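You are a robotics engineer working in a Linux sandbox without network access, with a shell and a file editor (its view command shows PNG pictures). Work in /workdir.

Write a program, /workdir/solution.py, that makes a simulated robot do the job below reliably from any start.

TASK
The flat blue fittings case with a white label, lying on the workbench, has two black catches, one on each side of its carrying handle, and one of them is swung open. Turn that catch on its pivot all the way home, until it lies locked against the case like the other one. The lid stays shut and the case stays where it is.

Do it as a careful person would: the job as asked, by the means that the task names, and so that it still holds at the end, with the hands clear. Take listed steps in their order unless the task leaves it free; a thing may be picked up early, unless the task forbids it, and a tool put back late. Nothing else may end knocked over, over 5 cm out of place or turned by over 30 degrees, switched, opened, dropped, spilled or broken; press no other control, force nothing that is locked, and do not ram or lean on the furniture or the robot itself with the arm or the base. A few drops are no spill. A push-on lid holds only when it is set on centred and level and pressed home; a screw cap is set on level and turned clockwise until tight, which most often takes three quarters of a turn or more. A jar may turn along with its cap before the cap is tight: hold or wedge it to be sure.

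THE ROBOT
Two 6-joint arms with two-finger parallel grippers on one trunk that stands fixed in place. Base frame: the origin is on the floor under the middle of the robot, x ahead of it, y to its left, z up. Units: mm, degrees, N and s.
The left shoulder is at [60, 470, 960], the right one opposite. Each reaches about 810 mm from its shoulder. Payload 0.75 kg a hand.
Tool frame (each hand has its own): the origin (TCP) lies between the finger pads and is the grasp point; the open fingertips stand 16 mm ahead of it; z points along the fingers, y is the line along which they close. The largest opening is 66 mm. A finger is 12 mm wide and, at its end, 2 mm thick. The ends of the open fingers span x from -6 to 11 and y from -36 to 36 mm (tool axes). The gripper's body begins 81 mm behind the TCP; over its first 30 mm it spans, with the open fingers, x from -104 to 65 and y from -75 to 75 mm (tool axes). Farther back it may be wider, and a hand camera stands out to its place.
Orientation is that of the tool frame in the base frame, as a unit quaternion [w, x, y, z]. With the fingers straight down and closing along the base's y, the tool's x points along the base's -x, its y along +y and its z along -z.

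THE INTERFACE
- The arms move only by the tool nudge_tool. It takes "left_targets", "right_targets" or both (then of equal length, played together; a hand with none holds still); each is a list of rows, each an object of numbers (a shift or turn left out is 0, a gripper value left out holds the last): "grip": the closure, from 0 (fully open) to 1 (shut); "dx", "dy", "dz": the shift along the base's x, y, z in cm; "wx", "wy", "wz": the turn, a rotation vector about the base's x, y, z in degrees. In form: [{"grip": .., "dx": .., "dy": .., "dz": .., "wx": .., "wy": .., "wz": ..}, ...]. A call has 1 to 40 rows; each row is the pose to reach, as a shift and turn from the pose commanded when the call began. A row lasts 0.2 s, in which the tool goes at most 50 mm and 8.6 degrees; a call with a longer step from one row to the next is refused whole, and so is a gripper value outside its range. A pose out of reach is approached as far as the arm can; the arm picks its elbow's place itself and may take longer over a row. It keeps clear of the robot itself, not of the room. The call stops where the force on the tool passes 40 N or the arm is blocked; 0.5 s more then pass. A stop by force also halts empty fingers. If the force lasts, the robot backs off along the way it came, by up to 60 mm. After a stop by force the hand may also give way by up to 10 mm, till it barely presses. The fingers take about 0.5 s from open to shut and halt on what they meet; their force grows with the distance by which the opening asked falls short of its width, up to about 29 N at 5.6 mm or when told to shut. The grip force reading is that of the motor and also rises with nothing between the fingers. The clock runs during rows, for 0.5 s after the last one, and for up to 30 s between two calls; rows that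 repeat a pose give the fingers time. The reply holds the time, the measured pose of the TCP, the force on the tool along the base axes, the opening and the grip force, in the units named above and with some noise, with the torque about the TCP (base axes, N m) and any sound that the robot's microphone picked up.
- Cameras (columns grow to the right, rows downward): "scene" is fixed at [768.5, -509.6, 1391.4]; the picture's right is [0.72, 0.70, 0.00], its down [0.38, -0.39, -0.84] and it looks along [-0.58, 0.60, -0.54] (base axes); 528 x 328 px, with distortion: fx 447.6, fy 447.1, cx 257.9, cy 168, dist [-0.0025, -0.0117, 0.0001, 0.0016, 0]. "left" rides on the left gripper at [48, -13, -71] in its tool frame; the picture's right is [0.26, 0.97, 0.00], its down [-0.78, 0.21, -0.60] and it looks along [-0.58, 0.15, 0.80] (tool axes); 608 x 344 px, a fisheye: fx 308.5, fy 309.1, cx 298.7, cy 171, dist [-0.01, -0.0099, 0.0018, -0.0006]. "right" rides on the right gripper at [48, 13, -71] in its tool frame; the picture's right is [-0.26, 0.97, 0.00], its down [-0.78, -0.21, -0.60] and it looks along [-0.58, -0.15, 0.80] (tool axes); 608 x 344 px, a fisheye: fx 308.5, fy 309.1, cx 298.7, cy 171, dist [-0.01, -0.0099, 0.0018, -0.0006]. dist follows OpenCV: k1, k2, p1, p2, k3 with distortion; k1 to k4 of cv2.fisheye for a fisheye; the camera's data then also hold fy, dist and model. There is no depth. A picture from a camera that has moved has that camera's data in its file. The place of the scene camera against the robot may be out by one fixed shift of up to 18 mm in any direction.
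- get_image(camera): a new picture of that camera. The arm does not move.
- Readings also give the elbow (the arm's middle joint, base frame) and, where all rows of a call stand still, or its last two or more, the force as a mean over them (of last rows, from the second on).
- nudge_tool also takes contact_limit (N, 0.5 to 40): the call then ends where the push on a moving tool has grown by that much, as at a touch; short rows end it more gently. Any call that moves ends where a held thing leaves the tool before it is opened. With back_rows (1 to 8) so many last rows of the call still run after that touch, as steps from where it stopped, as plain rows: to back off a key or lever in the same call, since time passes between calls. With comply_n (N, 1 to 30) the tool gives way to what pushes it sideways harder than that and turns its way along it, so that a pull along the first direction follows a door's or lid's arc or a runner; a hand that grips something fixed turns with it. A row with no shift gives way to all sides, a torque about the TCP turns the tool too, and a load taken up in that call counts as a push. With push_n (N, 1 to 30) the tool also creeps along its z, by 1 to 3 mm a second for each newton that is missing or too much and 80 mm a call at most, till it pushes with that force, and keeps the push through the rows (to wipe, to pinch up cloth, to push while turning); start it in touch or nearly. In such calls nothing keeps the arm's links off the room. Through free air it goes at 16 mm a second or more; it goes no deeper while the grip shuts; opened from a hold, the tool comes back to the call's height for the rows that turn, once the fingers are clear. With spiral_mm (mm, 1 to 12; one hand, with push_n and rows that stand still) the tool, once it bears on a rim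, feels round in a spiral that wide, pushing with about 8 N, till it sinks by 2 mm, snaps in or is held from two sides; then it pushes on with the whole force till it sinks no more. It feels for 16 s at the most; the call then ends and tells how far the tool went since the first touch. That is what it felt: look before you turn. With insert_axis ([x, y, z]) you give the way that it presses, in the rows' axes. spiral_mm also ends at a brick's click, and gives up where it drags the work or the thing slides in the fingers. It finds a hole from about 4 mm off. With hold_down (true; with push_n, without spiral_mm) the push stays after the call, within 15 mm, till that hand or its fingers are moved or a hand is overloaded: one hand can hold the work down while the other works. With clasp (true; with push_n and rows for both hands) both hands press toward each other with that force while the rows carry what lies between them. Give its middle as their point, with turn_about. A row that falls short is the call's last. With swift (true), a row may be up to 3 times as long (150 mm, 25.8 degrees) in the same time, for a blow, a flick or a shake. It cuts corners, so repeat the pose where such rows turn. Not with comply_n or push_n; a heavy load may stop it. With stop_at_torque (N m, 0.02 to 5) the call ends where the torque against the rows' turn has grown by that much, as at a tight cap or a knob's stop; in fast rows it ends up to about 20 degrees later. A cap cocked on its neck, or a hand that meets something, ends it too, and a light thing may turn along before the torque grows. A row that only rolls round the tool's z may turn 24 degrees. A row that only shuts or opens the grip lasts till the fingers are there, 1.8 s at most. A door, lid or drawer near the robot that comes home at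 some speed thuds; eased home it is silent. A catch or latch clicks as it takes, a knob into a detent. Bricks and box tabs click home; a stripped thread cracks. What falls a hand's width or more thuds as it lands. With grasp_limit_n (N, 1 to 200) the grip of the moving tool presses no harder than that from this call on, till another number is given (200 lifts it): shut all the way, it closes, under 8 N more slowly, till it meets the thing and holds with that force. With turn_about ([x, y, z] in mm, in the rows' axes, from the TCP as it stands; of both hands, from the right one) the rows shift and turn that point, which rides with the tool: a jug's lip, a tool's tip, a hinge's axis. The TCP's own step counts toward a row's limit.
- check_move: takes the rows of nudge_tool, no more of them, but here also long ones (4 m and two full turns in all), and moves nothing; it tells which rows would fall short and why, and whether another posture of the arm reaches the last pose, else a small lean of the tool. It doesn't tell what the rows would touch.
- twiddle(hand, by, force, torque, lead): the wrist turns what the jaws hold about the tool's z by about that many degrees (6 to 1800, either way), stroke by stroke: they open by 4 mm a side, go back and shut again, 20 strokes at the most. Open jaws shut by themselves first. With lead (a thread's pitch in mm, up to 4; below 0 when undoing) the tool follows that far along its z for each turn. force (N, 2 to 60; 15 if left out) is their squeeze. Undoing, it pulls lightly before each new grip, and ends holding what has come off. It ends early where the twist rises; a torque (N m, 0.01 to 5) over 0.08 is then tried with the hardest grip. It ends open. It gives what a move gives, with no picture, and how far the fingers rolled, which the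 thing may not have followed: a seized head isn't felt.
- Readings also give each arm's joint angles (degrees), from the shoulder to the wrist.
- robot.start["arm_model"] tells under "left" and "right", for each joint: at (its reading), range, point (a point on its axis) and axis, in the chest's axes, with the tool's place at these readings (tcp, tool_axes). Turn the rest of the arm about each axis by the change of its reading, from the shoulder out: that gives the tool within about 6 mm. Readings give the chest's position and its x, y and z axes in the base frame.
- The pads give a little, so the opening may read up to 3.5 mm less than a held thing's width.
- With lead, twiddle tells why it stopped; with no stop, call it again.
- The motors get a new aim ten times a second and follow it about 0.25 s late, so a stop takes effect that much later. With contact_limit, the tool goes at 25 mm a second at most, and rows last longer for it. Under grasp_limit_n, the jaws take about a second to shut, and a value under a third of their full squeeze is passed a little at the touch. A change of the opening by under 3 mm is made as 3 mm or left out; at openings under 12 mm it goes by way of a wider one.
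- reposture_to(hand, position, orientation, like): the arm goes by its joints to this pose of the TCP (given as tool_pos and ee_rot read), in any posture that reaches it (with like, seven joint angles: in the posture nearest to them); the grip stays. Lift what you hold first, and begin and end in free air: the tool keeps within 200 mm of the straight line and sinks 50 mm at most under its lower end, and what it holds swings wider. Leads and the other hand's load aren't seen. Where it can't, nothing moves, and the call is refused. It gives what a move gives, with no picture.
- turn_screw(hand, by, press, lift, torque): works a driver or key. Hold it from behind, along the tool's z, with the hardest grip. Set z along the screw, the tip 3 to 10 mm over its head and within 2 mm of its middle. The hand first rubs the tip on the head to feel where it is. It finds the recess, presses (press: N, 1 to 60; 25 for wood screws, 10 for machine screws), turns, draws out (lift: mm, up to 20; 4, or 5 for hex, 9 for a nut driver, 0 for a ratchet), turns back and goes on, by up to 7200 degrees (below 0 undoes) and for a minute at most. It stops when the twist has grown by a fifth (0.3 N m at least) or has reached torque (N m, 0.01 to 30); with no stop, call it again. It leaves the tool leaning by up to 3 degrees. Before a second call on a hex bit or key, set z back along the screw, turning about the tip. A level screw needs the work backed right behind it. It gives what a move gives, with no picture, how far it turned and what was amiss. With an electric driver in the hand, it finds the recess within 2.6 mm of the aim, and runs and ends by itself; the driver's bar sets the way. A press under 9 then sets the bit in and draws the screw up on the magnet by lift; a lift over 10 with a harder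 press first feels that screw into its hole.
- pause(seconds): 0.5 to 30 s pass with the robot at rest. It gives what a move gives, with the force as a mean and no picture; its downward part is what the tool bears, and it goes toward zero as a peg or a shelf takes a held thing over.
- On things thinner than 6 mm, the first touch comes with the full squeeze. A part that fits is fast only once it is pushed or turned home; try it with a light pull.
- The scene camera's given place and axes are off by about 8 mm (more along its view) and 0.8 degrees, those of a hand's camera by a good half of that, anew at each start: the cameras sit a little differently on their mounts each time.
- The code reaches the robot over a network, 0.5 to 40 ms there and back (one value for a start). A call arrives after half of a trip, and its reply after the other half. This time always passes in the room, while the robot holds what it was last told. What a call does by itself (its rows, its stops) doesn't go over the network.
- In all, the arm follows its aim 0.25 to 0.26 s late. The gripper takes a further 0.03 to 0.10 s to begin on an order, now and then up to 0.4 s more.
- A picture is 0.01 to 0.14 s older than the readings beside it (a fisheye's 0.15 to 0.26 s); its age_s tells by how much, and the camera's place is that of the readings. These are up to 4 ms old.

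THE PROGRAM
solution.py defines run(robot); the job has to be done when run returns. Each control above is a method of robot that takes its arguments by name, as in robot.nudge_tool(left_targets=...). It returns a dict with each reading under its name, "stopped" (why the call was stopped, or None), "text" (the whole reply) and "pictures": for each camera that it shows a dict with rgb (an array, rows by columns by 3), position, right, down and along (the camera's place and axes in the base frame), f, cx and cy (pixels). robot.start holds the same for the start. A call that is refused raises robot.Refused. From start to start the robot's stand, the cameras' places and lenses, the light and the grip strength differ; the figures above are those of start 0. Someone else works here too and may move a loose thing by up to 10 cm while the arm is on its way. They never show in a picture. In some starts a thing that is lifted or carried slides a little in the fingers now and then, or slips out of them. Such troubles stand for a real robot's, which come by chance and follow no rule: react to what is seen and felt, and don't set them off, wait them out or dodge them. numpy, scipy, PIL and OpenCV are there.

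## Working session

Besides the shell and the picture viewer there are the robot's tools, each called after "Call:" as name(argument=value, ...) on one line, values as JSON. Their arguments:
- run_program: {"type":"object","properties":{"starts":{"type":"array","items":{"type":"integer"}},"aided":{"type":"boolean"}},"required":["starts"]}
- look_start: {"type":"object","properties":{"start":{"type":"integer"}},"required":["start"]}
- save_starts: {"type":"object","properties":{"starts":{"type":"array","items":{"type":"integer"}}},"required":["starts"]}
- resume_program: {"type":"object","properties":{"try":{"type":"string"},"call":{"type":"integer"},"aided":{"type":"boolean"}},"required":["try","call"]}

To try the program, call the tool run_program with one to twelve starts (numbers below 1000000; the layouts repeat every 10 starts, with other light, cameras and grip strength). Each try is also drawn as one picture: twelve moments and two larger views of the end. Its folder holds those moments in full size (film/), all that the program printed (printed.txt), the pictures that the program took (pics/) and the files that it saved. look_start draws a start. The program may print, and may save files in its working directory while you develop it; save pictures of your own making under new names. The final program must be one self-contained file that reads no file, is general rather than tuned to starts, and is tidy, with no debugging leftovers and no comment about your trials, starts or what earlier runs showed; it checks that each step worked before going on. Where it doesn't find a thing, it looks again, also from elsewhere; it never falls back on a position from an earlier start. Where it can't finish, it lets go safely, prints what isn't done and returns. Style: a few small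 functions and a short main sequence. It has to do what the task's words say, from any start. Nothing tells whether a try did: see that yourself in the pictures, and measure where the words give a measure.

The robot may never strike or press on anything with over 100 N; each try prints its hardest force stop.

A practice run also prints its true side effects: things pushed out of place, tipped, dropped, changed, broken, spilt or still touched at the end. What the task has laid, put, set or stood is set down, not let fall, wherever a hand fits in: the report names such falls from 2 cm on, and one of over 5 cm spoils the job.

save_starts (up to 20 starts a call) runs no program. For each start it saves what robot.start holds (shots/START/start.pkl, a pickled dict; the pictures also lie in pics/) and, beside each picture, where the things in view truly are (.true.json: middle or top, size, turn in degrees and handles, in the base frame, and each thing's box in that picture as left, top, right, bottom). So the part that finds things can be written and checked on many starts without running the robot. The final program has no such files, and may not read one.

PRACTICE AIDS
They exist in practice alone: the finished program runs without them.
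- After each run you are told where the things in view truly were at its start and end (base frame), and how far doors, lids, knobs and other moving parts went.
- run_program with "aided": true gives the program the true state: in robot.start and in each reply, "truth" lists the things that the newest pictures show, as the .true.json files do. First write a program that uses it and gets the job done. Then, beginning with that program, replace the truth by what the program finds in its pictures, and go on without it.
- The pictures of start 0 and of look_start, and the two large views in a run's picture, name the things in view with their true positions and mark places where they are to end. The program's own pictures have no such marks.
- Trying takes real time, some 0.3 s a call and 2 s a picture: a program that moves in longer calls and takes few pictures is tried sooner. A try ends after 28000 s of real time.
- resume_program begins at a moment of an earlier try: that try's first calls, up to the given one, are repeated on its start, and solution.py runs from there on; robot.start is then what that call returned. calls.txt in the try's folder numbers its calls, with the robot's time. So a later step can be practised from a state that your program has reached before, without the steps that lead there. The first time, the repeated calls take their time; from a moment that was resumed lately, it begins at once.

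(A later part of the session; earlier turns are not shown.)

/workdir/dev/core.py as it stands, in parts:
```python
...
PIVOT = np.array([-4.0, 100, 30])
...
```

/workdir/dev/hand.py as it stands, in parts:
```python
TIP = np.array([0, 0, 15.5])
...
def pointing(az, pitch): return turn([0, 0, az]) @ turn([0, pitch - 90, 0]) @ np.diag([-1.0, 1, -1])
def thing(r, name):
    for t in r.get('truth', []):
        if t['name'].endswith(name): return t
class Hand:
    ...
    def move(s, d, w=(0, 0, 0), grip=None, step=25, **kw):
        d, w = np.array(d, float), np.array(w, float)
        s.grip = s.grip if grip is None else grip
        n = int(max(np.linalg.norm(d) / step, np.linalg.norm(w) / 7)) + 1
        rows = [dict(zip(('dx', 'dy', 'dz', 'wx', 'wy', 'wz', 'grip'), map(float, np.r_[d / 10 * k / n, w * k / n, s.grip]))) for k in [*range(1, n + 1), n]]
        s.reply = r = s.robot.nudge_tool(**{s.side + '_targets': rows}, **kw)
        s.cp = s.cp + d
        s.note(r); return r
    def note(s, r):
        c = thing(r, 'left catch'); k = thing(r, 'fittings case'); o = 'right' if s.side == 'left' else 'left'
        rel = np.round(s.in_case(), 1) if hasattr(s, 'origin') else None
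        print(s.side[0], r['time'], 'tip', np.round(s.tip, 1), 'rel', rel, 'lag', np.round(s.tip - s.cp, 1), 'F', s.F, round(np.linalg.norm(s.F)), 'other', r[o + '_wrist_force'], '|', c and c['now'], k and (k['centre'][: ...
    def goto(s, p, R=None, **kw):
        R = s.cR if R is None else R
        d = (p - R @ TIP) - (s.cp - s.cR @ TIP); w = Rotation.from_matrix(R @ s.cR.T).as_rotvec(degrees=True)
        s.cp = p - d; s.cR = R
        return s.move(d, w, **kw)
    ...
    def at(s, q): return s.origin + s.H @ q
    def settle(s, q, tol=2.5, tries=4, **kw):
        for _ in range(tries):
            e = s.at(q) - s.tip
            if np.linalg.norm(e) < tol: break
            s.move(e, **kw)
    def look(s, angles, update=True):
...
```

View /workdir/dev/a.png

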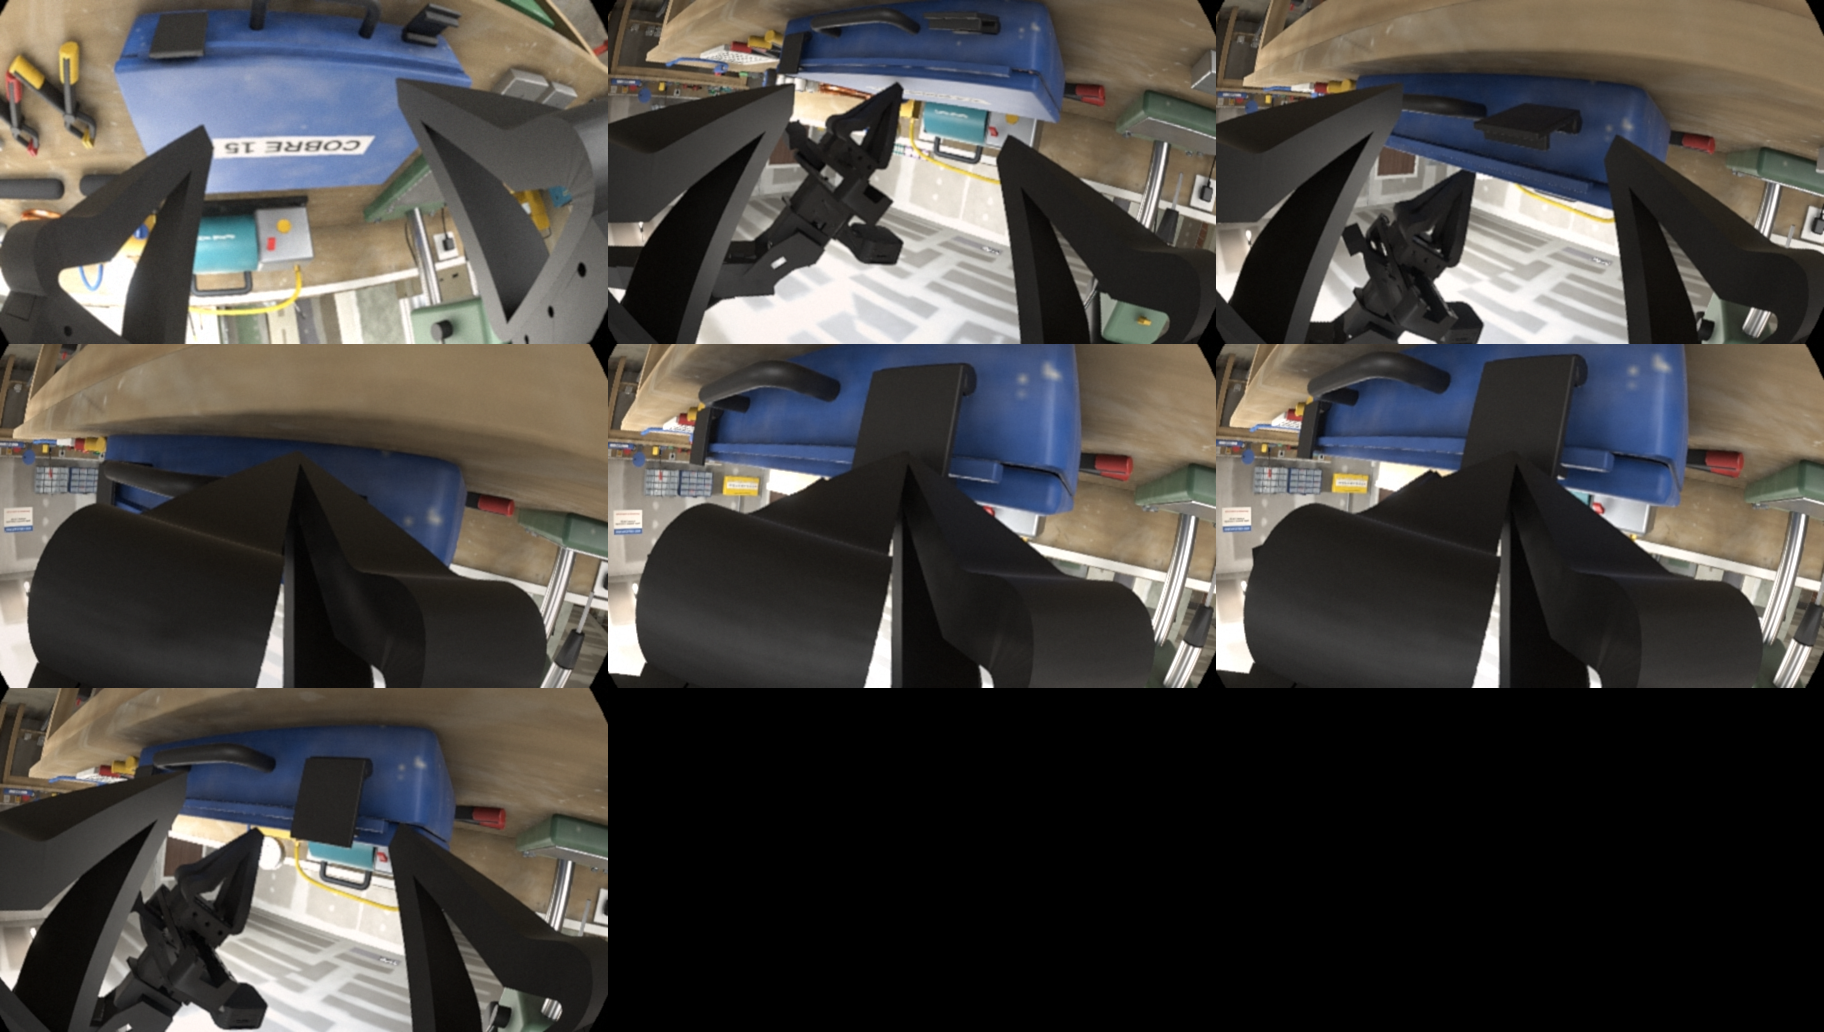

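```bash
cd /workdir; ls; ls dev runs; cat dev/core.py
```

```text
dev
pics
runs
shots
solution.py
start0
dev:
a.png
b.png
ba.py
core.py
ex1.py
ex2.py
ex3.py
ex4.py
fing.py
fing2.py
fing3.py
hand.py
lib.py
sheet.py
t1.py
vis.py

runs:
002_start1
003_start0
004_start0
005_start0
006_start4
007_start4
from itertools import product
import pickle

import cv2
import numpy as np
from scipy.ndimage import map_coordinates
from scipy.optimize import least_squares
from scipy.spatial.transform import Rotation

BLUE, BLACK = 1, 2
PIVOT = np.array([-4.0, 100, 30])
FINGER = np.array([[18.5, 53.4, -29], [9.1, 34.7, 15.9], [9.1, 33, 15.9], [-0.6, 33, 15.3], [-18.8, 37.9, -36]])
CORNERS = np.array(list(product((-1.0, 1.0), repeat=3)))
BALL = np.array([v / np.linalg.norm(v) for v in product((-1, 0, 1), repeat=3) if any(v)])

def turn(v): return Rotation.from_rotvec(v, degrees=True).as_matrix()
def axes(pic): return np.array([pic['right'], pic['down'], pic['along']], float).T
def project(pic, c):
    r = np.hypot(c[..., 0], c[..., 1]) + 1e-9
    t = np.arctan2(r, c[..., 2])
    if pic['model'] == 'fisheye':
        s = t * np.polyval([*pic['dist'][::-1], 1], t * t) / r
    else:
        t = np.tan(np.minimum(t, 1))
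        s = t * np.polyval([*pic['dist'][1::-1], 1], t * t) / r
    return c[..., :2] * s[..., None] * [pic['f'], pic['fy']] + [pic['cx'], pic['cy']]
def sample(img, uv, order=1, cval=0): return map_coordinates(img, [uv[..., 1], uv[..., 0]], order=order, cval=cval)
def normals(pic, c, along):
    uv = project(pic, c); t = project(pic, c + 0.01 * along) - uv
    return uv, np.stack([t[:, 1], -t[:, 0]], 1) / (np.linalg.norm(t, axis=1)[:, None] + 1e-12)
def block(lo, hi, r=0):
    lo, hi = np.array(lo, float), np.array(hi, float)
    c = (lo + hi) / 2 + CORNERS * ((hi - lo) / 2 - r)
    return (c[:, None] + r * BALL).reshape(-1, 3) if r else c
def catch_parts(side, angle):
    shapes = block([-10.3, -18, -2], [-7, 18, 44]), block([-7, -18, 33], [0, 18, 37]), block([-3, -18, -3], [3, 18, 3], 1)
    return [(BLACK, v @ turn([0, -angle, 0]).T + PIVOT * [1, side, 1]) for v in shapes]
def case_parts(angles):
    parts = [(BLUE, block([0, -150, 0], [228, 150, 55], 7)), (BLUE, block([1, -152.5, 56], [227, 152.5, 70.4], 7))]
    bar = np.array([[-3, 45, 28.4], [-25, 45, 28.4], [-32, 42, 28.4], [-34.7, 35, 28.4]])
    bar = np.vstack([bar, bar[::-1] * [1, -1, 1]])
    parts += [(BLACK, np.minimum(np.vstack([a + 6 * BALL, b + 6 * BALL]), [0, 99, 99])) for a, b in zip(bar, bar[1:])]
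    return parts + [p for side, angle in angles.items() for p in catch_parts(side, angle)]
def draw(pic, parts, R, t):
    labels = np.zeros(pic['rgb'].shape[:2], np.uint8); edges = []
    for kind, v in parts:
        c = v @ R.T + t
        flat = c @ Rotation.align_vectors([[0, 0, 1]], [c.mean(0)])[0].as_matrix().T
        flat = flat[:, :2] / np.maximum(flat[:, 2:], 1)
        hull = cv2.convexHull(flat.astype(np.float32), returnPoints=False)[:, 0]
        X = np.vstack([np.linspace(v[i], v[j], min(150, int(100 * np.linalg.norm(flat[i] - flat[j])) + 1), endpoint=False) for i, j in zip(hull, np.roll(hull, -1))])
        cv2.fillPoly(labels, [np.round(16 * project(pic, X @ R.T + t)).astype(np.int32)], kind, shift=4)
        step = np.roll(X, -1, 0) - X; X = X + step / 2
        edges.append((np.full(len(X), kind), X, *normals(pic, X @ R.T + t, step @ R.T)))
    return labels, [np.concatenate(e) for e in zip(*edges)]
def blueness(pic):
    rgb = pic['rgb'].astype(np.float32)
    return cv2.GaussianBlur(rgb[..., 2] - rgb[..., 0], (0, 0), 0.8)
def match_edges(pic, parts, R, t, reach, hidden):
    labels, (kind, X, uv, n) = draw(pic, parts, R, t)
    inside, outside = sample(labels, uv - 1.8 * n, 0, 9), sample(labels, uv + 2.2 * n, 0, 9)
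    seen = (inside == kind) & (outside < kind) & (sample(hidden, uv, 0, 1) == 0)
    X, uv, n, outside = X[seen], uv[seen], n[seen], outside[seen]
    s = np.arange(-reach - 1, reach + 1.1, 0.5)
    profile = sample(blueness(pic), uv[:, None] + s[:, None] * n[:, None], cval=np.nan)
    rise = np.nan_to_num(profile[:, 4:] - profile[:, :-4]) * np.where(outside == BLUE, 1, -1)[:, None]
    at, top = rise.argmax(1), rise.max(1)
    w = np.maximum(rise - 0.6 * top[:, None], 0) * (abs(np.arange(rise.shape[1]) - at[:, None]) <= 4)
    off = (w * s[2:-2]).sum(1) / (w.sum(1) + 1e-9)
    good = (top > 6) & (at > 0) & (at < rise.shape[1] - 1)
    return X[good], (uv + off[:, None] * n)[good], n[good], len(X)
def slide(pic, parts, R, t, hidden, far=50):
    labels, _ = draw(pic, parts, R, t)
    ring = cv2.dilate(labels, np.ones((25, 25), np.uint8)) > 0
    pattern = np.where(labels == BLUE, 1.0, -1.0 * ring).astype(np.float32)
    blue = np.clip((blueness(pic) - 20) / 20, -1, 1) * (hidden == 0)
    score = cv2.matchTemplate(np.pad(blue, far), pattern, cv2.TM_CCORR)
    du, dv = np.array(cv2.minMaxLoc(score)[3]) - far
    Q = turn(np.degrees([-dv / pic['f'], du / pic['f'], 0]))
    return Q @ R, Q @ t
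def fit_pose(pic, parts, R, t, hidden, reaches=(14, 10, 6, 4, 3, 3)):
    for reach in reaches:
        X, uv, n, total = match_edges(pic, parts, R, t, reach, hidden)
        def misfit(x):
            return np.r_[((project(pic, X @ (R @ turn(x[:3])).T + t + x[3:]) - uv) * n).sum(1), 0.5 * x[:3], 0.1 * x[3:]]
        best = least_squares(misfit, np.zeros(6), loss='cauchy', f_scale=reach / 4)
        R, t = R @ turn(best.x[:3]), t + best.x[3:]
    return R, t, (abs(best.fun[:-6]) < 1.2).sum(), total
def finger_outline():
    X = np.vstack([np.linspace(FINGER[i], FINGER[i + 1], n) for i, n in ((0, 20), (2, 10), (3, 20))])
    along = np.repeat(np.diff(FINGER, axis=0)[[0, 2, 3]], (20, 10, 20), 0)
    return np.vstack([X, X * [1, -1, 1]]), np.vstack([along, along * [1, -1, 1]])
def find_mount(pics, C, c):
    X, along = finger_outline(); pic = pics[0]
    smooth = [cv2.GaussianBlur(np.sqrt(p['rgb'].astype(np.float32)), (0, 0), 1) for p in pics]
    grads = [np.stack([cv2.Sobel(s, -1, 1, 0), cv2.Sobel(s, -1, 0, 1)], -1) for s in smooth]
    for step, half in ((1.25, 14), (0.25, 6)):
        n = normals(pic, (X - c) @ C, along @ C)[1]
        tries = c + step * np.array(list(product(range(-half, half + 1), repeat=3)))
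        u, v = np.moveaxis(np.round(project(pic, (X - tries[:, None]) @ C)).astype(int), -1, 0)
        u, v = np.clip(u, 0, smooth[0].shape[1] - 1), np.clip(v, 0, smooth[0].shape[0] - 1)
        edge = np.array([np.linalg.norm((g[v, u] * n[:, None]).sum(-1), axis=-1) for g in grads])
        score = (edge / (edge + 3)).mean((0, 2)); c = tries[score.argmax()]
    return c, score.max()
def finger_mask(pic, C, c, grip=0):
    body = np.vstack([FINGER, [[23, 36, -42], [23, 66, -42], [18, 36, -66], [18, 70, -66], [-25, 38, -62]]]) - [0, 33 * grip, 0]
    tip = np.vstack([FINGER, [[18, 36, -29]]]) - [0, 33 * grip, 0]
    root = np.array([[18, 36, -29], [18.5, 54, -29], [26, 36, -43], [26, 62, -43], [22, 38, -62], [22, 70, -62], [-19, 38, -36], [-25, 38, -62]]) - [0, 33 * grip, 0]
    labels, _ = draw(pic, [(1, v * [1, s, 1]) for v in (tip, root) for s in (1, -1)], C.T, -C.T @ c)
    return cv2.dilate(labels, np.ones((11, 11), np.uint8))
```

```bash
cd /workdir; cat dev/hand.py; cat dev/ex4.py; cat dev/sheet.py; cat dev/t1.py
```

```text
TIP = np.array([0, 0, 15.5])
LOG = []
def pointing(az, pitch): return turn([0, 0, az]) @ turn([0, pitch - 90, 0]) @ np.diag([-1.0, 1, -1])
def thing(r, name):
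    for t in r.get('truth', []):
        if t['name'].endswith(name): return t
class Hand:
    def __init__(s, robot, side):
        s.robot, s.side, s.reply, s.grip = robot, side, robot.start, 0
        pic = robot.start['pictures'][side]
        s.C, s.c = s.R.T @ axes(pic), s.R.T @ (pic['position'] - s.reply[side + '_tool_pos'])
        s.pics = [pic]; s.cR = s.R; s.cp = s.tip
    @property
    def R(s): return Rotation.from_quat(np.roll(s.reply[s.side + '_ee_rot'], -1)).as_matrix()
    @property
    def tip(s): return s.reply[s.side + '_tool_pos'] + s.R @ TIP
    @property
    def F(s): return np.array(s.reply[s.side + '_wrist_force'])
    def move(s, d, w=(0, 0, 0), grip=None, step=25, **kw):
        d, w = np.array(d, float), np.array(w, float)
        s.grip = s.grip if grip is None else grip
        n = int(max(np.linalg.norm(d) / step, np.linalg.norm(w) / 7)) + 1
        rows = [dict(zip(('dx', 'dy', 'dz', 'wx', 'wy', 'wz', 'grip'), map(float, np.r_[d / 10 * k / n, w * k / n, s.grip]))) for k in [*range(1, n + 1), n]]
        s.reply = r = s.robot.nudge_tool(**{s.side + '_targets': rows}, **kw)
        s.cp = s.cp + d
        s.note(r); return r
    def note(s, r):
        c = thing(r, 'left catch'); k = thing(r, 'fittings case'); o = 'right' if s.side == 'left' else 'left'
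        rel = np.round(s.in_case(), 1) if hasattr(s, 'origin') else None
        print(s.side[0], r['time'], 'tip', np.round(s.tip, 1), 'rel', rel, 'lag', np.round(s.tip - s.cp, 1), 'F', s.F, round(np.linalg.norm(s.F)), 'other', r[o + '_wrist_force'], '|', c and c['now'], k and (k['centre'][:2], k['yaw']), r['stopped'] or '', {k: v for k, v in r.items() if 'sound' in k or 'hear' in k or 'press' in k})
    def goto(s, p, R=None, **kw):
        R = s.cR if R is None else R
        d = (p - R @ TIP) - (s.cp - s.cR @ TIP); w = Rotation.from_matrix(R @ s.cR.T).as_rotvec(degrees=True)
        s.cp = p - d; s.cR = R
        return s.move(d, w, **kw)
    def in_case(s): return s.H.T @ (s.tip - s.origin)
    def at(s, q): return s.origin + s.H @ q
    def settle(s, q, tol=2.5, tries=4, **kw):
        for _ in range(tries):
            e = s.at(q) - s.tip
            if np.linalg.norm(e) < tol: break
            s.move(e, **kw)
    def look(s, angles, update=True):
        r = s.robot.get_image(camera=s.side); pic = r['pictures'][s.side]
        if s.grip == 0 and len(s.pics) < 3:
            s.pics.append(pic); s.c, sc = find_mount(s.pics, s.C, s.c); print('mount', s.c.round(1), sc)
        A = axes(pic); hid = finger_mask(pic, s.C, s.c, s.grip); P = case_parts(angles)
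        tipcam = s.C.T @ (TIP - s.c)
        R, t = A.T @ s.H, tipcam + A.T @ (s.origin - s.tip)
        LOG.append(dict(pic=pic, R=R, t=t, hid=hid, C=s.C, c=s.c, grip=s.grip, truth=r.get('truth'), tip=s.tip, side=s.side))
        R, t = slide(pic, P, R, t, hid); R, t, k, n = fit_pose(pic, P, R, t, hid)
        q = R.T @ (tipcam - t); W = A @ R
        H = turn([0, 0, np.degrees(np.arctan2(W[1, 0] - W[0, 1], W[0, 0] + W[1, 1]))])
        print('  LOOK', s.side, k, n, 'tip in case', q.round(1), 'diff to expected', (q - s.in_case()).round(1), 'origin', (s.tip - H @ q).round(1), 'rot', Rotation.from_matrix(W).as_rotvec(degrees=True).round(1))
        if update: s.H, s.origin = H, s.tip - H @ q
def run(robot):
    a=Hand(robot,'left'); h=Hand(robot,'right')
    h.origin=np.array(thing(robot.start,'left catch')['pivot'])-PIVOT; h.H=np.eye(3)
    ang={1:70,-1:0}
    h.goto(h.at([-60,-40,170]),pointing(25,60)); h.look(ang)
    h.goto(h.at([35,20,100]),grip=1); h.settle([35,20,88])
    rad=h.tip-[60,-470,0]; rad[2]=0; rad/=np.linalg.norm(rad)
    ax=np.array([0,0,-1])-.2*rad
    h.reply=robot.nudge_tool(right_targets=[dict(dz=0)]*15,push_n=20,insert_axis=[float(v) for v in ax],hold_down=True); h.note(h.reply)
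    a.origin,a.H=h.origin,h.H; a.reply=h.reply
    P=PIVOT
    a.goto(a.at(P+[-110,50,70]),pointing(-35,28)); a.look(ang)
    a.goto(a.at(P+[-75,20,10])); a.look(ang)
    a.goto(a.at(P+[-70,15,-8]),grip=1); a.settle(P+[-70,15,-8]);
    a.settle(P+[-36,0,-9],step=8); a.look(ang,False)
    for q in ([-34,0,4],[-28,0,18],[-20,0,28],[-14,0,34]):
        a.settle(P+q,tol=4,step=6)
    a.look({1:5,-1:0},False)
    for i in range(14):
        r=a.move([2.5,0,0],step=2)
        if r['stopped'] or 'click' in r['text']: print(r['text']); break
    a.look({1:0,-1:0},False)
    a.move([-60,20,10]); a.move([0,0,0],grip=0); a.look({1:0,-1:0},False)
    h.move(-ax*110)
    pickle.dump(LOG,open('log.pkl','wb'))
import cv2, numpy as np, sys
def sheet(files, out, cols=3, scale=1.0):
    ims=[cv2.imread(f) for f in files]
    h=max(i.shape[0] for i in ims); w=max(i.shape[1] for i in ims)
    rows=(len(ims)+cols-1)//cols
    S=np.zeros((rows*h,cols*w,3),np.uint8)
    for k,i in enumerate(ims):
        r,c=divmod(k,cols); S[r*h:r*h+i.shape[0],c*w:c*w+i.shape[1]]=i
    if scale!=1: S=cv2.resize(S,None,fx=scale,fy=scale,interpolation=cv2.INTER_CUBIC)
    cv2.imwrite(out,S)
if __name__=='__main__':
    sheet(sys.argv[4:],sys.argv[1],int(sys.argv[2]),float(sys.argv[3]))
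import sys; sys.path.insert(0,'dev')
from core import *
from lib import quat_R
def show(pic,P,R,t,hid,s=1):
    im=pic['rgb'][...,::-1].copy()
    cs,_=cv2.findContours(hid,cv2.RETR_LIST,cv2.CHAIN_APPROX_NONE); cv2.drawContours(im,cs,-1,(255,0,255),1)
    lab,(kind,X,uv,n)=draw(pic,P,R,t)
    ins=sample(lab,uv-1.8*n,0,9); outs=sample(lab,uv+2.2*n,0,9)
    for p in uv[(ins==kind)&(outs<kind)]: cv2.circle(im,tuple(np.round(p*16).astype(int)),6,(0,255,0),-1,cv2.LINE_AA,4)
    return im
if __name__=='__main__':
  d=pickle.load(open('shots/0/start.pkl','rb'))
  p=d['pictures']['right']; Rt=quat_R(d['right_ee_rot']); tp=np.array(d['right_tool_pos'])
  C=Rt.T@axes(p); c0=Rt.T@(p['position']-tp)
  L=pickle.load(open('runs/004_start0/log.pkl','rb'))
  pics=[r['pictures']['right'] for r in L]
  for q in pics[:4]: print(find_mount([q],C,c0))
  c,sc=find_mount(pics[:4],C,c0)
  ims=[]
  for i,p in enumerate(pics):
    A=axes(p); R,t=A.T,A.T@(np.array([550,-200,860.])-p['position']); P=case_parts({1:70,-1:0})
    hid=finger_mask(p,C,c,i==8)
    R,t=slide(p,P,R,t,hid); R,t,k,n=fit_pose(p,P,R,t,hid)
    print(i,k,n,np.round(np.array([550,-200,860.])-R.T@t-p['position'],1),np.round(Rotation.from_matrix(R.T@A.T).as_rotvec(degrees=True),1))
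    ims.append(show(p,P,R,t,hid))
  cv2.imwrite('dev/a.png',np.vstack([np.hstack(ims[i:i+3]) for i in range(0,12,3)]))
```

```bash
cd /workdir; cat runs/007_start4/printed.txt; ls runs/007_start4 runs/007_start4/pics runs/007_start4/film; cat runs/007_start4/calls.txt | cut -c1-150
```

```text
r 2.4 tip [ 537.2 -190.7 1027.8] rel [-62.8 -40.7 167.8] lag [-2.8 -0.7 -2.2] F [-16.3  -8.8  -5.7] 19 other [0.8, -2.3, 2.7] | 70.0 ([687.0, -150.0], -90.0)  {}
mount [ 47.1  11.6 -75.5] 0.753207175121623
  LOOK right 415 479 tip in case [-63.9 -42.  167.5] diff to expected [-1.1 -1.3 -0.3] origin [ 599.8 -146.8  860.3] rot [-0.1 -0.8  1.7]
r 5.3 tip [ 631.5 -128.9  955.1] rel [32.2 17.  94.9] lag [-2.7 -3.1 -5.1] F [-28.2 -18.2  -7.9] 34 other [1.9, -2.0, 3.0] | 70.0 ([687.0, -150.0], -90.0)  {}
r 6.2 tip [ 633.3 -127.2  947. ] rel [34.1 18.5 86.7] lag [-3.6 -4.6 -6.4] F [-27.4 -17.2  -5.2] 33 other [1.3, -1.3, 1.7] | 70.0 ([687.0, -150.0], -90.0)  {}
r 9.7 tip [ 633.6 -127.2  936.3] rel [34.4 18.6 76. ] lag [ -3.3  -4.6 -17.1] F [19.6 11.  26.4] 35 other [0.1, -2.0, 0.6] | 70.0 ([688.0, -150.0], -90.0)  {'right_still pressing with': 20}
l 12.7 tip [ 4.812e+02 -7.000e-01  9.651e+02] rel [-114.2  149.6  104.8] lag [-0.2 -0.4  4.8] F [-0.6 -2.3  4.5] 5 other [17.1, 10.6, 27.1] | 70.0 ([688.0, -150.0], -90.0)  {'right_still pressing with': 20}
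mount [ 45.4  -9.3 -65.7] 0.7943682483611219
  LOOK left 351 471 tip in case [-128.9  132.   108.8] diff to expected [-14.7 -17.6   4. ] origin [ 617.4 -125.2  856.3] rot [-2.9  3.5  3.2]
l 15.1 tip [527.8  -6.1 893.7] rel [-82.7 124.   37.4] lag [-3.9  3.8 -2.6] F [-10.4   9.3   7.8] 16 other [14.7, 7.2, 26.7] | 70.0 ([688.0, -150.0], -90.0)  {'right_still pressing with': 20}
mount [ 45.4  -9.3 -65.7] 0.7828624553539968
  LOOK left 343 365 tip in case [-83.8 126.4  36.9] diff to expected [-1.1  2.3 -0.5] origin [ 620.7 -125.9  856.8] rot [-3.1  3.2  4.2]
l 17.4 tip [534.  -14.4 875.9] rel [-78.3 117.6  19.1] lag [-4.4  2.3 -2.9] F [-9.5  9.3  6.2] 15 other [18.9, 11.3, 28.1] | 70.0 ([688.0, -150.0], -90.0)  {'right_still pressing with': 20}
l 18.4 tip [538.8 -15.7 879.2] rel [-73.5 115.9  22.4] lag [-4.   3.2 -2.5] F [-11.6   9.6   7.3] 17 other [17.7, 10.4, 27.4] | 70.0 ([688.0, -150.0], -90.0)  {'right_still pressing with': 20}
l 20.1 tip [571.7 -29.3 874.1] rel [-41.7  99.9  17.3] lag [-5.7  3.  -6.2] F [-11.7  11.    8.2] 18 other [15.8, 9.0, 26.2] | 69.1 ([688.0, -150.0], -90.0)  {'right_still pressing with': 20}
l 21.1 tip [572.9 -29.7 875.6] rel [-40.6  99.5  18.8] lag [-6.3  2.5 -8.4] F [-12.9  12.5   8.3] 20 other [16.3, 9.3, 26.9] | 65.6 ([688.0, -150.0], -90.0)  {'right_still pressing with': 20}
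  LOOK left 223 267 tip in case [-39.1 102.5  18. ] diff to expected [ 1.5  3.  -0.8] origin [ 618.1 -129.6  857.6] rot [-3.6  2.4  3.5]
l 22.5 tip [573.8 -29.5 876.7] rel [-39.6  99.6  19.9] lag [ -7.9   2.  -22.4] F [-4.6  7.4  1.2] 9 other [13.9, 7.7, 26.5] | 63.3 ([688.0, -150.0], -90.0)  {'right_still pressing with': 20}
l 23.8 tip [575.5 -29.2 879.8] rel [-37.9  99.8  23. ] lag [ -7.8   1.8 -33.4] F [-2.1  3.7 -5.7] 7 other [19.7, 12.3, 28.5] | 58.3 ([688.0, -150.0], -90.0)  {'right_still pressing with': 20}
l 25.0 tip [576.9 -27.  884.6] rel [-36.3 101.9  27.9] lag [ -6.3   3.7 -39.5] F [-0.3  0.6 -8.4] 8 other [17.8, 10.4, 28.2] | 53.4 ([688.0, -150.0], -90.0)  {'right_still pressing with': 20}
l 26.1 tip [578.4 -27.3 892.4] rel [-34.9 101.4  35.6] lag [ -3.3   5.4 -38. ] F [  1.2  -0.1 -10.1] 10 other [15.3, 9.3, 28.2] | 43.2 ([688.0, -150.0], -90.0)  {'right_still pressing with': 20}
l 27.4 tip [581.  -30.7 905.2] rel [-32.5  97.9  48.4] lag [ -3.6   3.2 -37.6] F [ 0.5  1.4 -8.1] 8 other [13.7, 9.2, 26.6] | 27.3 ([688.0, -150.0], -90.0)  {'right_still pressing with': 20}
l 28.8 tip [588.7 -30.1 918.8] rel [-24.8  97.9  62. ] lag [ -4.3   1.  -33.6] F [-1.9  3.  -6.7] 8 other [14.7, 9.2, 26.4] | 5.5 ([688.0, -150.0], -90.0)  {'right_still pressing with': 20}
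l 29.7 tip [590.  -29.5 919.7] rel [-23.5  98.3  62.9] lag [ -3.6  -0.6 -28.7] F [ 13.6 -19.   -4.6] 24 other [15.3, 8.2, 27.4] | 5.4 ([688.0, -150.0], -90.0)  {'right_still pressing with': 20}
l 30.6 tip [590.3 -27.2 916. ] rel [-23.  100.6  59.2] lag [ -2.7   0.1 -27.5] F [ 14.8 -18.3  -4.6] 24 other [13.2, 7.4, 27.1] | 5.5 ([688.0, -150.0], -90.0)  {'right_still pressing with': 20}
l 31.8 tip [590.3 -30.9 922.4] rel [-23.3  97.   65.6] lag [ -7.8  -3.3 -25.9] F [-10.4  10.7  -4.1] 15 other [12.0, 7.0, 26.8] | 5.1 ([688.0, -150.0], -90.0)  {'right_still pressing with': 20}
l 32.9 tip [590.4 -30.9 922.8] rel [-23.2  96.9  66. ] lag [-12.7  -6.7 -24. ] F [-7.9  2.6 -0.1] 8 other [13.2, 7.1, 27.2] | 5.0 ([688.0, -150.0], -90.0)  {'right_still pressing with': 20}
l 34.1 tip [590.7 -30.8 923. ] rel [-22.8  97.   66.3] lag [-17.3 -10.  -21.7] F [-18.2  11.5   0.6] 22 other [12.6, 7.4, 26.8] | 4.8 ([688.0, -150.0], -90.0)  {'right_still pressing with': 20}
l 35.2 tip [592.4 -31.  924.7] rel [-21.2  96.7  67.9] lag [-20.2 -13.5 -17.8] F [-17.    8.2   1.2] 19 other [21.1, 10.9, 28.1] | 4.6 ([689.0, -151.0], -91.0)  {'right_still pressing with': 20}
  LOOK left 380 515 tip in case [-19.9 104.3  65.9] diff to expected [ 1.2  7.5 -2.1] origin [ 617.1 -134.2  858.9] rot [-3.7  4.   2.6]
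l 36.5 tip [594.2 -32.4 928.8] rel [-19.5  95.2  72. ] lag [-20.9 -14.9 -13.7] F [-25.   19.9  -0.6] 32 other [21.0, 11.7, 29.1] | 4.4 ([690.0, -152.0], -91.0)  {'right_still pressing with': 20}
l 37.1 tip [594.3 -32.4 929. ] rel [-19.4  95.2  72.2] lag [-23.3 -14.9 -13.5] F [ 1.7 -0.7  0.4] 2 other [7.6, 4.8, 2.2] | 5.5 ([691.0, -153.0], -91.0) stopped in row 1 (right hand): the force on the tool passed its limit at 40 N (the readings are from after the stop); the commanded pose is now the measured one {}
time: 37.1
left_tool_pos: [583.7, -24.1, 936.6]
left_ee_rot: [0.475, 0.276, 0.819, -0.167]
left_wrist_force: [1.7, -0.7, 0.4]
left_ft_torque: [-0.18, -0.07, -0.08]
left_width: 0.0
left_grasp_force: 20.5
left_joint angles: [45.0, 47.0, 0.0, 59.6, -25.2, 14.5, 28.7]
left_elbow: [243.7, 286.1, 1121.2]
right_tool_pos: [627.2, -130.0, 949.9]
right_ee_rot: [0.3, -0.208, 0.928, 0.076]
right_wrist_force: [7.6, 4.8, 2.2]
right_ft_torque: [-0.02, 0.15, -0.02]
right_width: 0.0
right_grasp_force: 0.1
right_joint angles: [31.8, 42.1, 0.0, 53.9, -4.0, 48.1, 8.2]
right_elbow: [268.0, -340.8, 1142.9]
left joints allow a turn about the tool's z of: [200.0, -150.0]
chest position: [0.0, 0.0, 959.9]
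chest axes: [[1.0, 0.0, 0.0], [0.0, 1.0, 0.0], [0.0, 0.0, 1.0]]
stops so far: 1, the hardest at 40 N
stopped in row 1 (right hand): the force on the tool passed its limit at 40 N (the readings are from after the stop); the commanded pose is now the measured one
  LOOK left 325 522 tip in case [-19.8 104.4  70. ] diff to expected [-0.5  9.2 -2.1] origin [ 617.7 -136.1  858.9] rot [-3.8  3.3  1.9]
l 38.6 tip [536.9 -10.1 924.3] rel [-75.  121.7  67.5] lag [-20.8 -12.6 -28.2] F [ 11.3 -15.1  -8.9] 21 other [7.3, 5.5, 3.2] | 5.5 ([691.0, -153.0], -91.0)  {}
l 39.9 tip [535.4 -10.3 924.1] rel [-76.5 121.6  67.3] lag [-22.2 -12.8 -28.4] F [  8.3 -12.   -8.5] 17 other [6.7, 6.0, 3.1] | 5.5 ([691.0, -153.0], -91.0)  {}
  LOOK left 320 441 tip in case [-80.1 124.3  66.4] diff to expected [-3.6  2.8 -0.9] origin [ 621.1 -130.9  857.7] rot [-3.3  3.2  2.6]
r 41.4 tip [ 649.3 -118.3 1019.3] rel [ 50.3  27.  159.1] lag [ -6.6  -6.9 -44.1] F [-16.4  -9.8  -4.4] 20 other [7.9, -11.9, -8.8] | 5.5 ([691.0, -153.0], -91.0)  {}
runs/007_start4:
calls.txt
film
film.png
log.pkl
pics
printed.txt
solution.py

runs/007_start4/film:
00_0s.png
01_5s.png
02_5s.png
03_13s.png
04_18s.png
05_24s.png
06_24s.png
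07_30s.png
08_35s.png
09_41s.png
10_41s.png
11_41s.png

runs/007_start4/pics:
000_left.json
000_left.png
000_right.json
000_right.png
000_scene.json
000_scene.png
002_right.json
002_right.png
009_left.json
009_left.png
011_left.json
011_left.png
017_left.json
017_left.png
033_left.json
033_left.png
036_left.json
036_left.png
039_left.json
039_left.png
1 2.4 s nudge_tool
2 2.4 s get_image
3 5.3 s nudge_tool
4 6.2 s nudge_tool
5 9.7 s nudge_tool
6 12.7 s nudge_tool
7 12.7 s get_image
8 15.1 s nudge_tool
9 15.1 s get_image
10 17.4 s nudge_tool
11 18.4 s nudge_tool
12 20.1 s nudge_tool
13 21.1 s nudge_tool
14 21.1 s get_image
15 22.5 s nudge_tool
16 23.8 s nudge_tool
17 25.0 s nudge_tool
18 26.1 s nudge_tool
19 27.4 s nudge_tool
20 28.8 s nudge_tool
21 29.7 s nudge_tool
22 30.6 s nudge_tool
23 31.8 s nudge_tool
24 32.9 s nudge_tool
25 34.1 s nudge_tool
26 35.2 s nudge_tool
27 35.2 s get_image
28 36.5 s nudge_tool
29 37.1 s nudge_tool
30 37.1 s get_image
31 38.6 s nudge_tool
32 39.9 s nudge_tool
33 39.9 s get_image
34 41.4 s nudge_tool
```

View /workdir/start0/pics/000_scene.png

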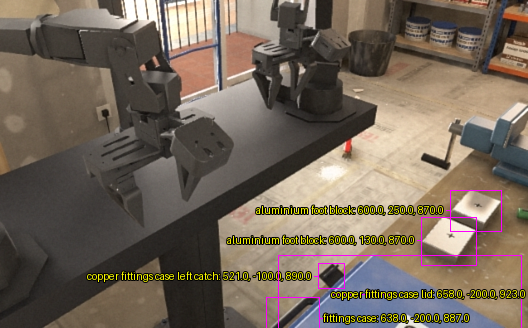

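```bash
cd /workdir; python3 -c "
import pickle,pprint
d=pickle.load(open('shots/4/start.pkl','rb'))
pprint.pprint(d['arm_model'],width=160)
print([k for k in d])
print(d['text'][:1500])
"
```

```text
{'left': {'at': [59.93, 11.14, 0.0, 74.62, -0.03, 94.87, 59.81],
          'axis': [[0.0, 0.0, -1.0],
                   [0.8654, 0.501, 0.0],
                   [0.0, 0.0, 0.0],
                   [0.8654, 0.501, 0.0],
                   [-0.4997, 0.8631, -0.074],
                   [0.8654, 0.5011, 0.0005],
                   [0.005, -0.0097, 0.9999]],
          'point': [[60.0, 470.0, -48.0],
                    [60.0, 470.0, 0.0],
                    [60.0, 470.0, 0.0],
                    [118.3, 369.3, 282.8],
                    [218.2, 196.7, 297.6],
                    [268.2, 110.4, 305.0],
                    [267.7, 111.4, 200.3]],
          'range': [[-175.0, 175.0], [-104.0, 70.0], [0.0, 0.0], [2.0, 178.0], [-175.0, 175.0], [-105.0, 126.0], [-175.0, 175.0]],
          'slides': [False, False, False, False, False, False, False],
          'tcp': [267.3, 112.3, 105.3],
          'tool_axes': [[-1.0, 0.0012, 0.0042], [0.0012, 1.0, 0.0097], [-0.0042, 0.0097, -0.9999]]},
 'right': {'at': [40.65, 7.47, 0.0, 79.59, -0.06, 93.65, 40.48],
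           'axis': [[0.0, 0.0, 1.0],
                    [-0.6514, 0.7587, 0.0],
                    [0.0, 0.0, 0.0],
                    [-0.6514, 0.7587, 0.0],
                    [0.7577, 0.6505, 0.0513],
                    [-0.6513, 0.7588, -0.001],
                    [-0.0087, -0.0087, -0.9999]],
           'point': [[60.0, -470.0, -48.1],
                     [60.0, -470.0, 0.0],
                     [60.0, -470.0, 0.0],
                     [134.4, -406.1, 289.7],
                     [285.9, -276.0, 300.0],
                     [361.7, -211.0, 305.1],
                     [360.8, -211.9, 200.4]],
           'range': [[-175.0, 175.0], [-104.0, 70.0], [0.0, 0.0], [2.0, 178.0], [-175.0, 175.0], [-105.0, 126.0], [-175.0, 175.0]],
           'slides': [False, False, False, False, False, False, False],
           'tcp': [360.1, -212.7, 105.4],
           'tool_axes': [[-1.0, -0.002, 0.0079], [-0.0021, 1.0, -0.0087], [-0.0079, -0.0087, -0.9999]]}}
['stopped', 'text', 'time', 'left_tool_pos', 'left_ee_rot', 'left_wrist_force', 'left_ft_torque', 'left_width', 'left_grasp_force', 'left_joint angles', 'left_elbow', 'right_tool_pos', 'right_ee_rot', 'right_wrist_force', 'right_ft_torque', 'right_width', 'right_grasp_force', 'right_joint angles', 'right_elbow', 'chest position', 'chest axes', 'pictures', 'arm_model']
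time: 0.0
left_tool_pos: [267.3, 112.0, 1065.4]
left_ee_rot: [-0.002, 0.001, 1.0, 0.005]
left_wrist_force: [0.1, -0.8, 0.7]
left_ft_torque: [0.04, 0.01, 0.03]
left_width: 66.0
left_grasp_force: 0.1
left_joint angles: [59.9, 11.1, 0.0, 74.6, 0.0, 94.9, 59.8]
left_elbow: [117.9, 369.1, 1243.0]
right_tool_pos: [360.1, -212.8, 1065.3]
right_ee_rot: [-0.004, -0.001, 1.0, -0.004]
right_wrist_force: [-0.3, -0.5, -0.1]
right_ft_torque: [0.0, -0.01, 0.01]
right_width: 66.0
right_grasp_force: 0.0
right_joint angles: [40.6, 7.5, 0.0, 79.6, -0.1, 93.6, 40.5]
right_elbow: [134.1, -406.0, 1249.9]
chest position: [0.1, 0.0, 960.0]
chest axes: [[1.0, -0.0002, 0.0], [0.0002, 1.0, 0.0], [0.0, 0.0, 1.0]]
```

View /workdir/runs/007_start4/film.png

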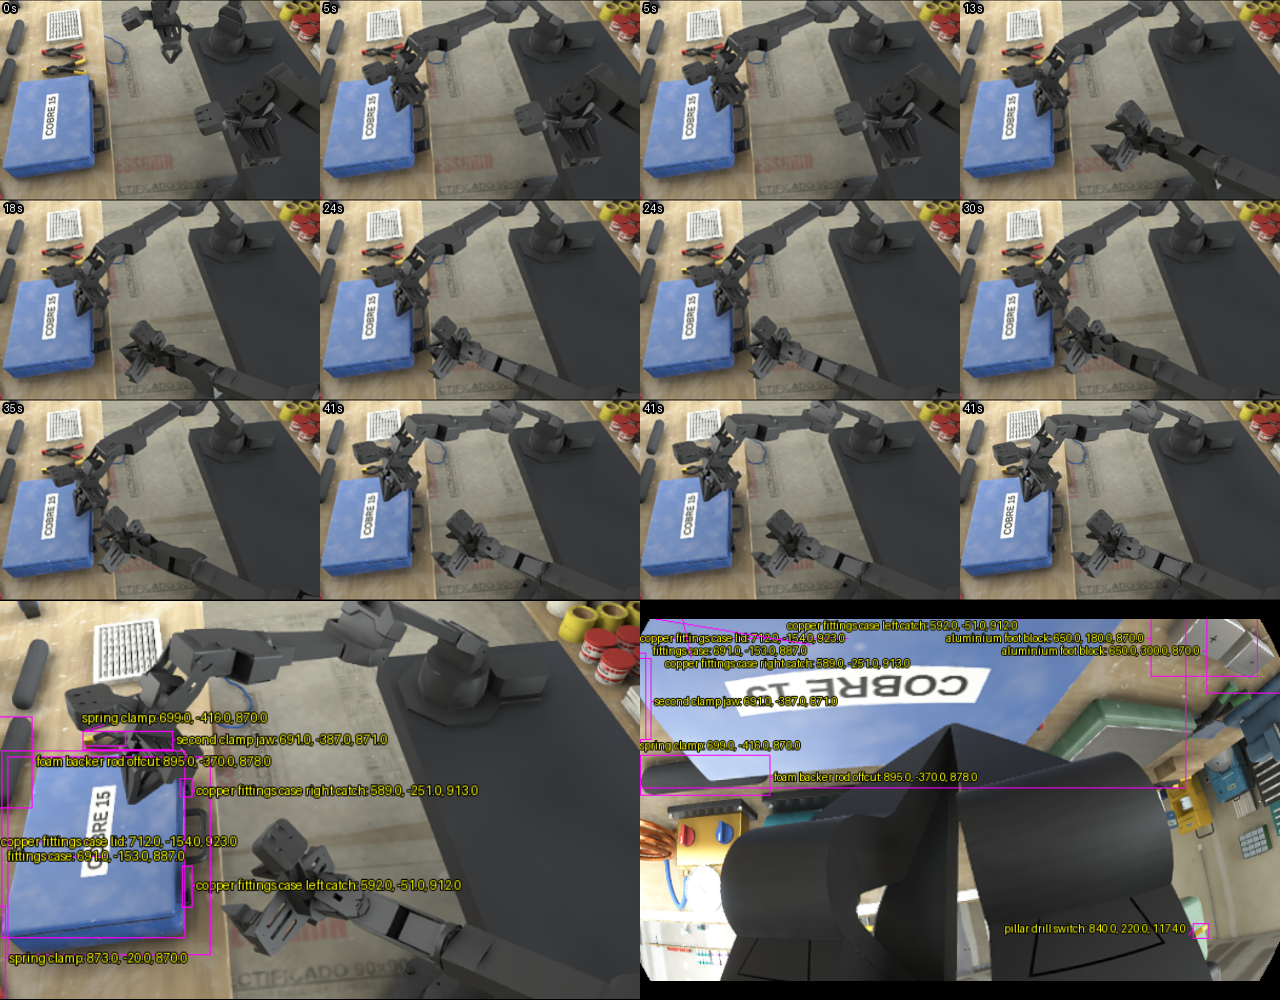

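```bash
cd /workdir; python3 - <<'E'
import re
s=open('dev/hand.py').read()
s=s.replace("""    def note(s, r):
""","""    def note(s, r):
        MOVES.append(dict(side=s.side, cp=s.cp - s.cR @ TIP, cR=s.cR, **{k: v for k, v in r.items() if k not in ('pictures', 'truth')}))
""").replace("LOG = []","LOG = []; MOVES = []")
open('dev/hand.py','w').write(s)
E
cat > dev/ex5.py <<'E'
def run(robot):
    a=Hand(robot,'left'); h=Hand(robot,'right')
    h.origin=np.array(thing(robot.start,'left catch')['pivot'])-PIVOT; h.H=np.eye(3)
    ang={1:70,-1:0}
    h.goto(h.at([-90,-50,170]),pointing(25,50)); h.look(ang)
    h.goto(h.at([30,40,100]),grip=1); h.settle([30,40,88])
    for i in range(12):
        r=h.move([0,0,-8])
        if np.linalg.norm(h.F)>33 and i>3: break
    rad=h.tip-[60,-470,0]; rad[2]=0; rad/=np.linalg.norm(rad)
    for i in range(4): h.move(-2*rad)
    for i in range(3): h.move([0,0,-8])
    for i in range(8): h.move([0,0,16])
    pickle.dump(MOVES,open('moves.pkl','wb'))
E
cat dev/core.py dev/hand.py dev/ex5.py > solution.py
```

```text
(no output)
```

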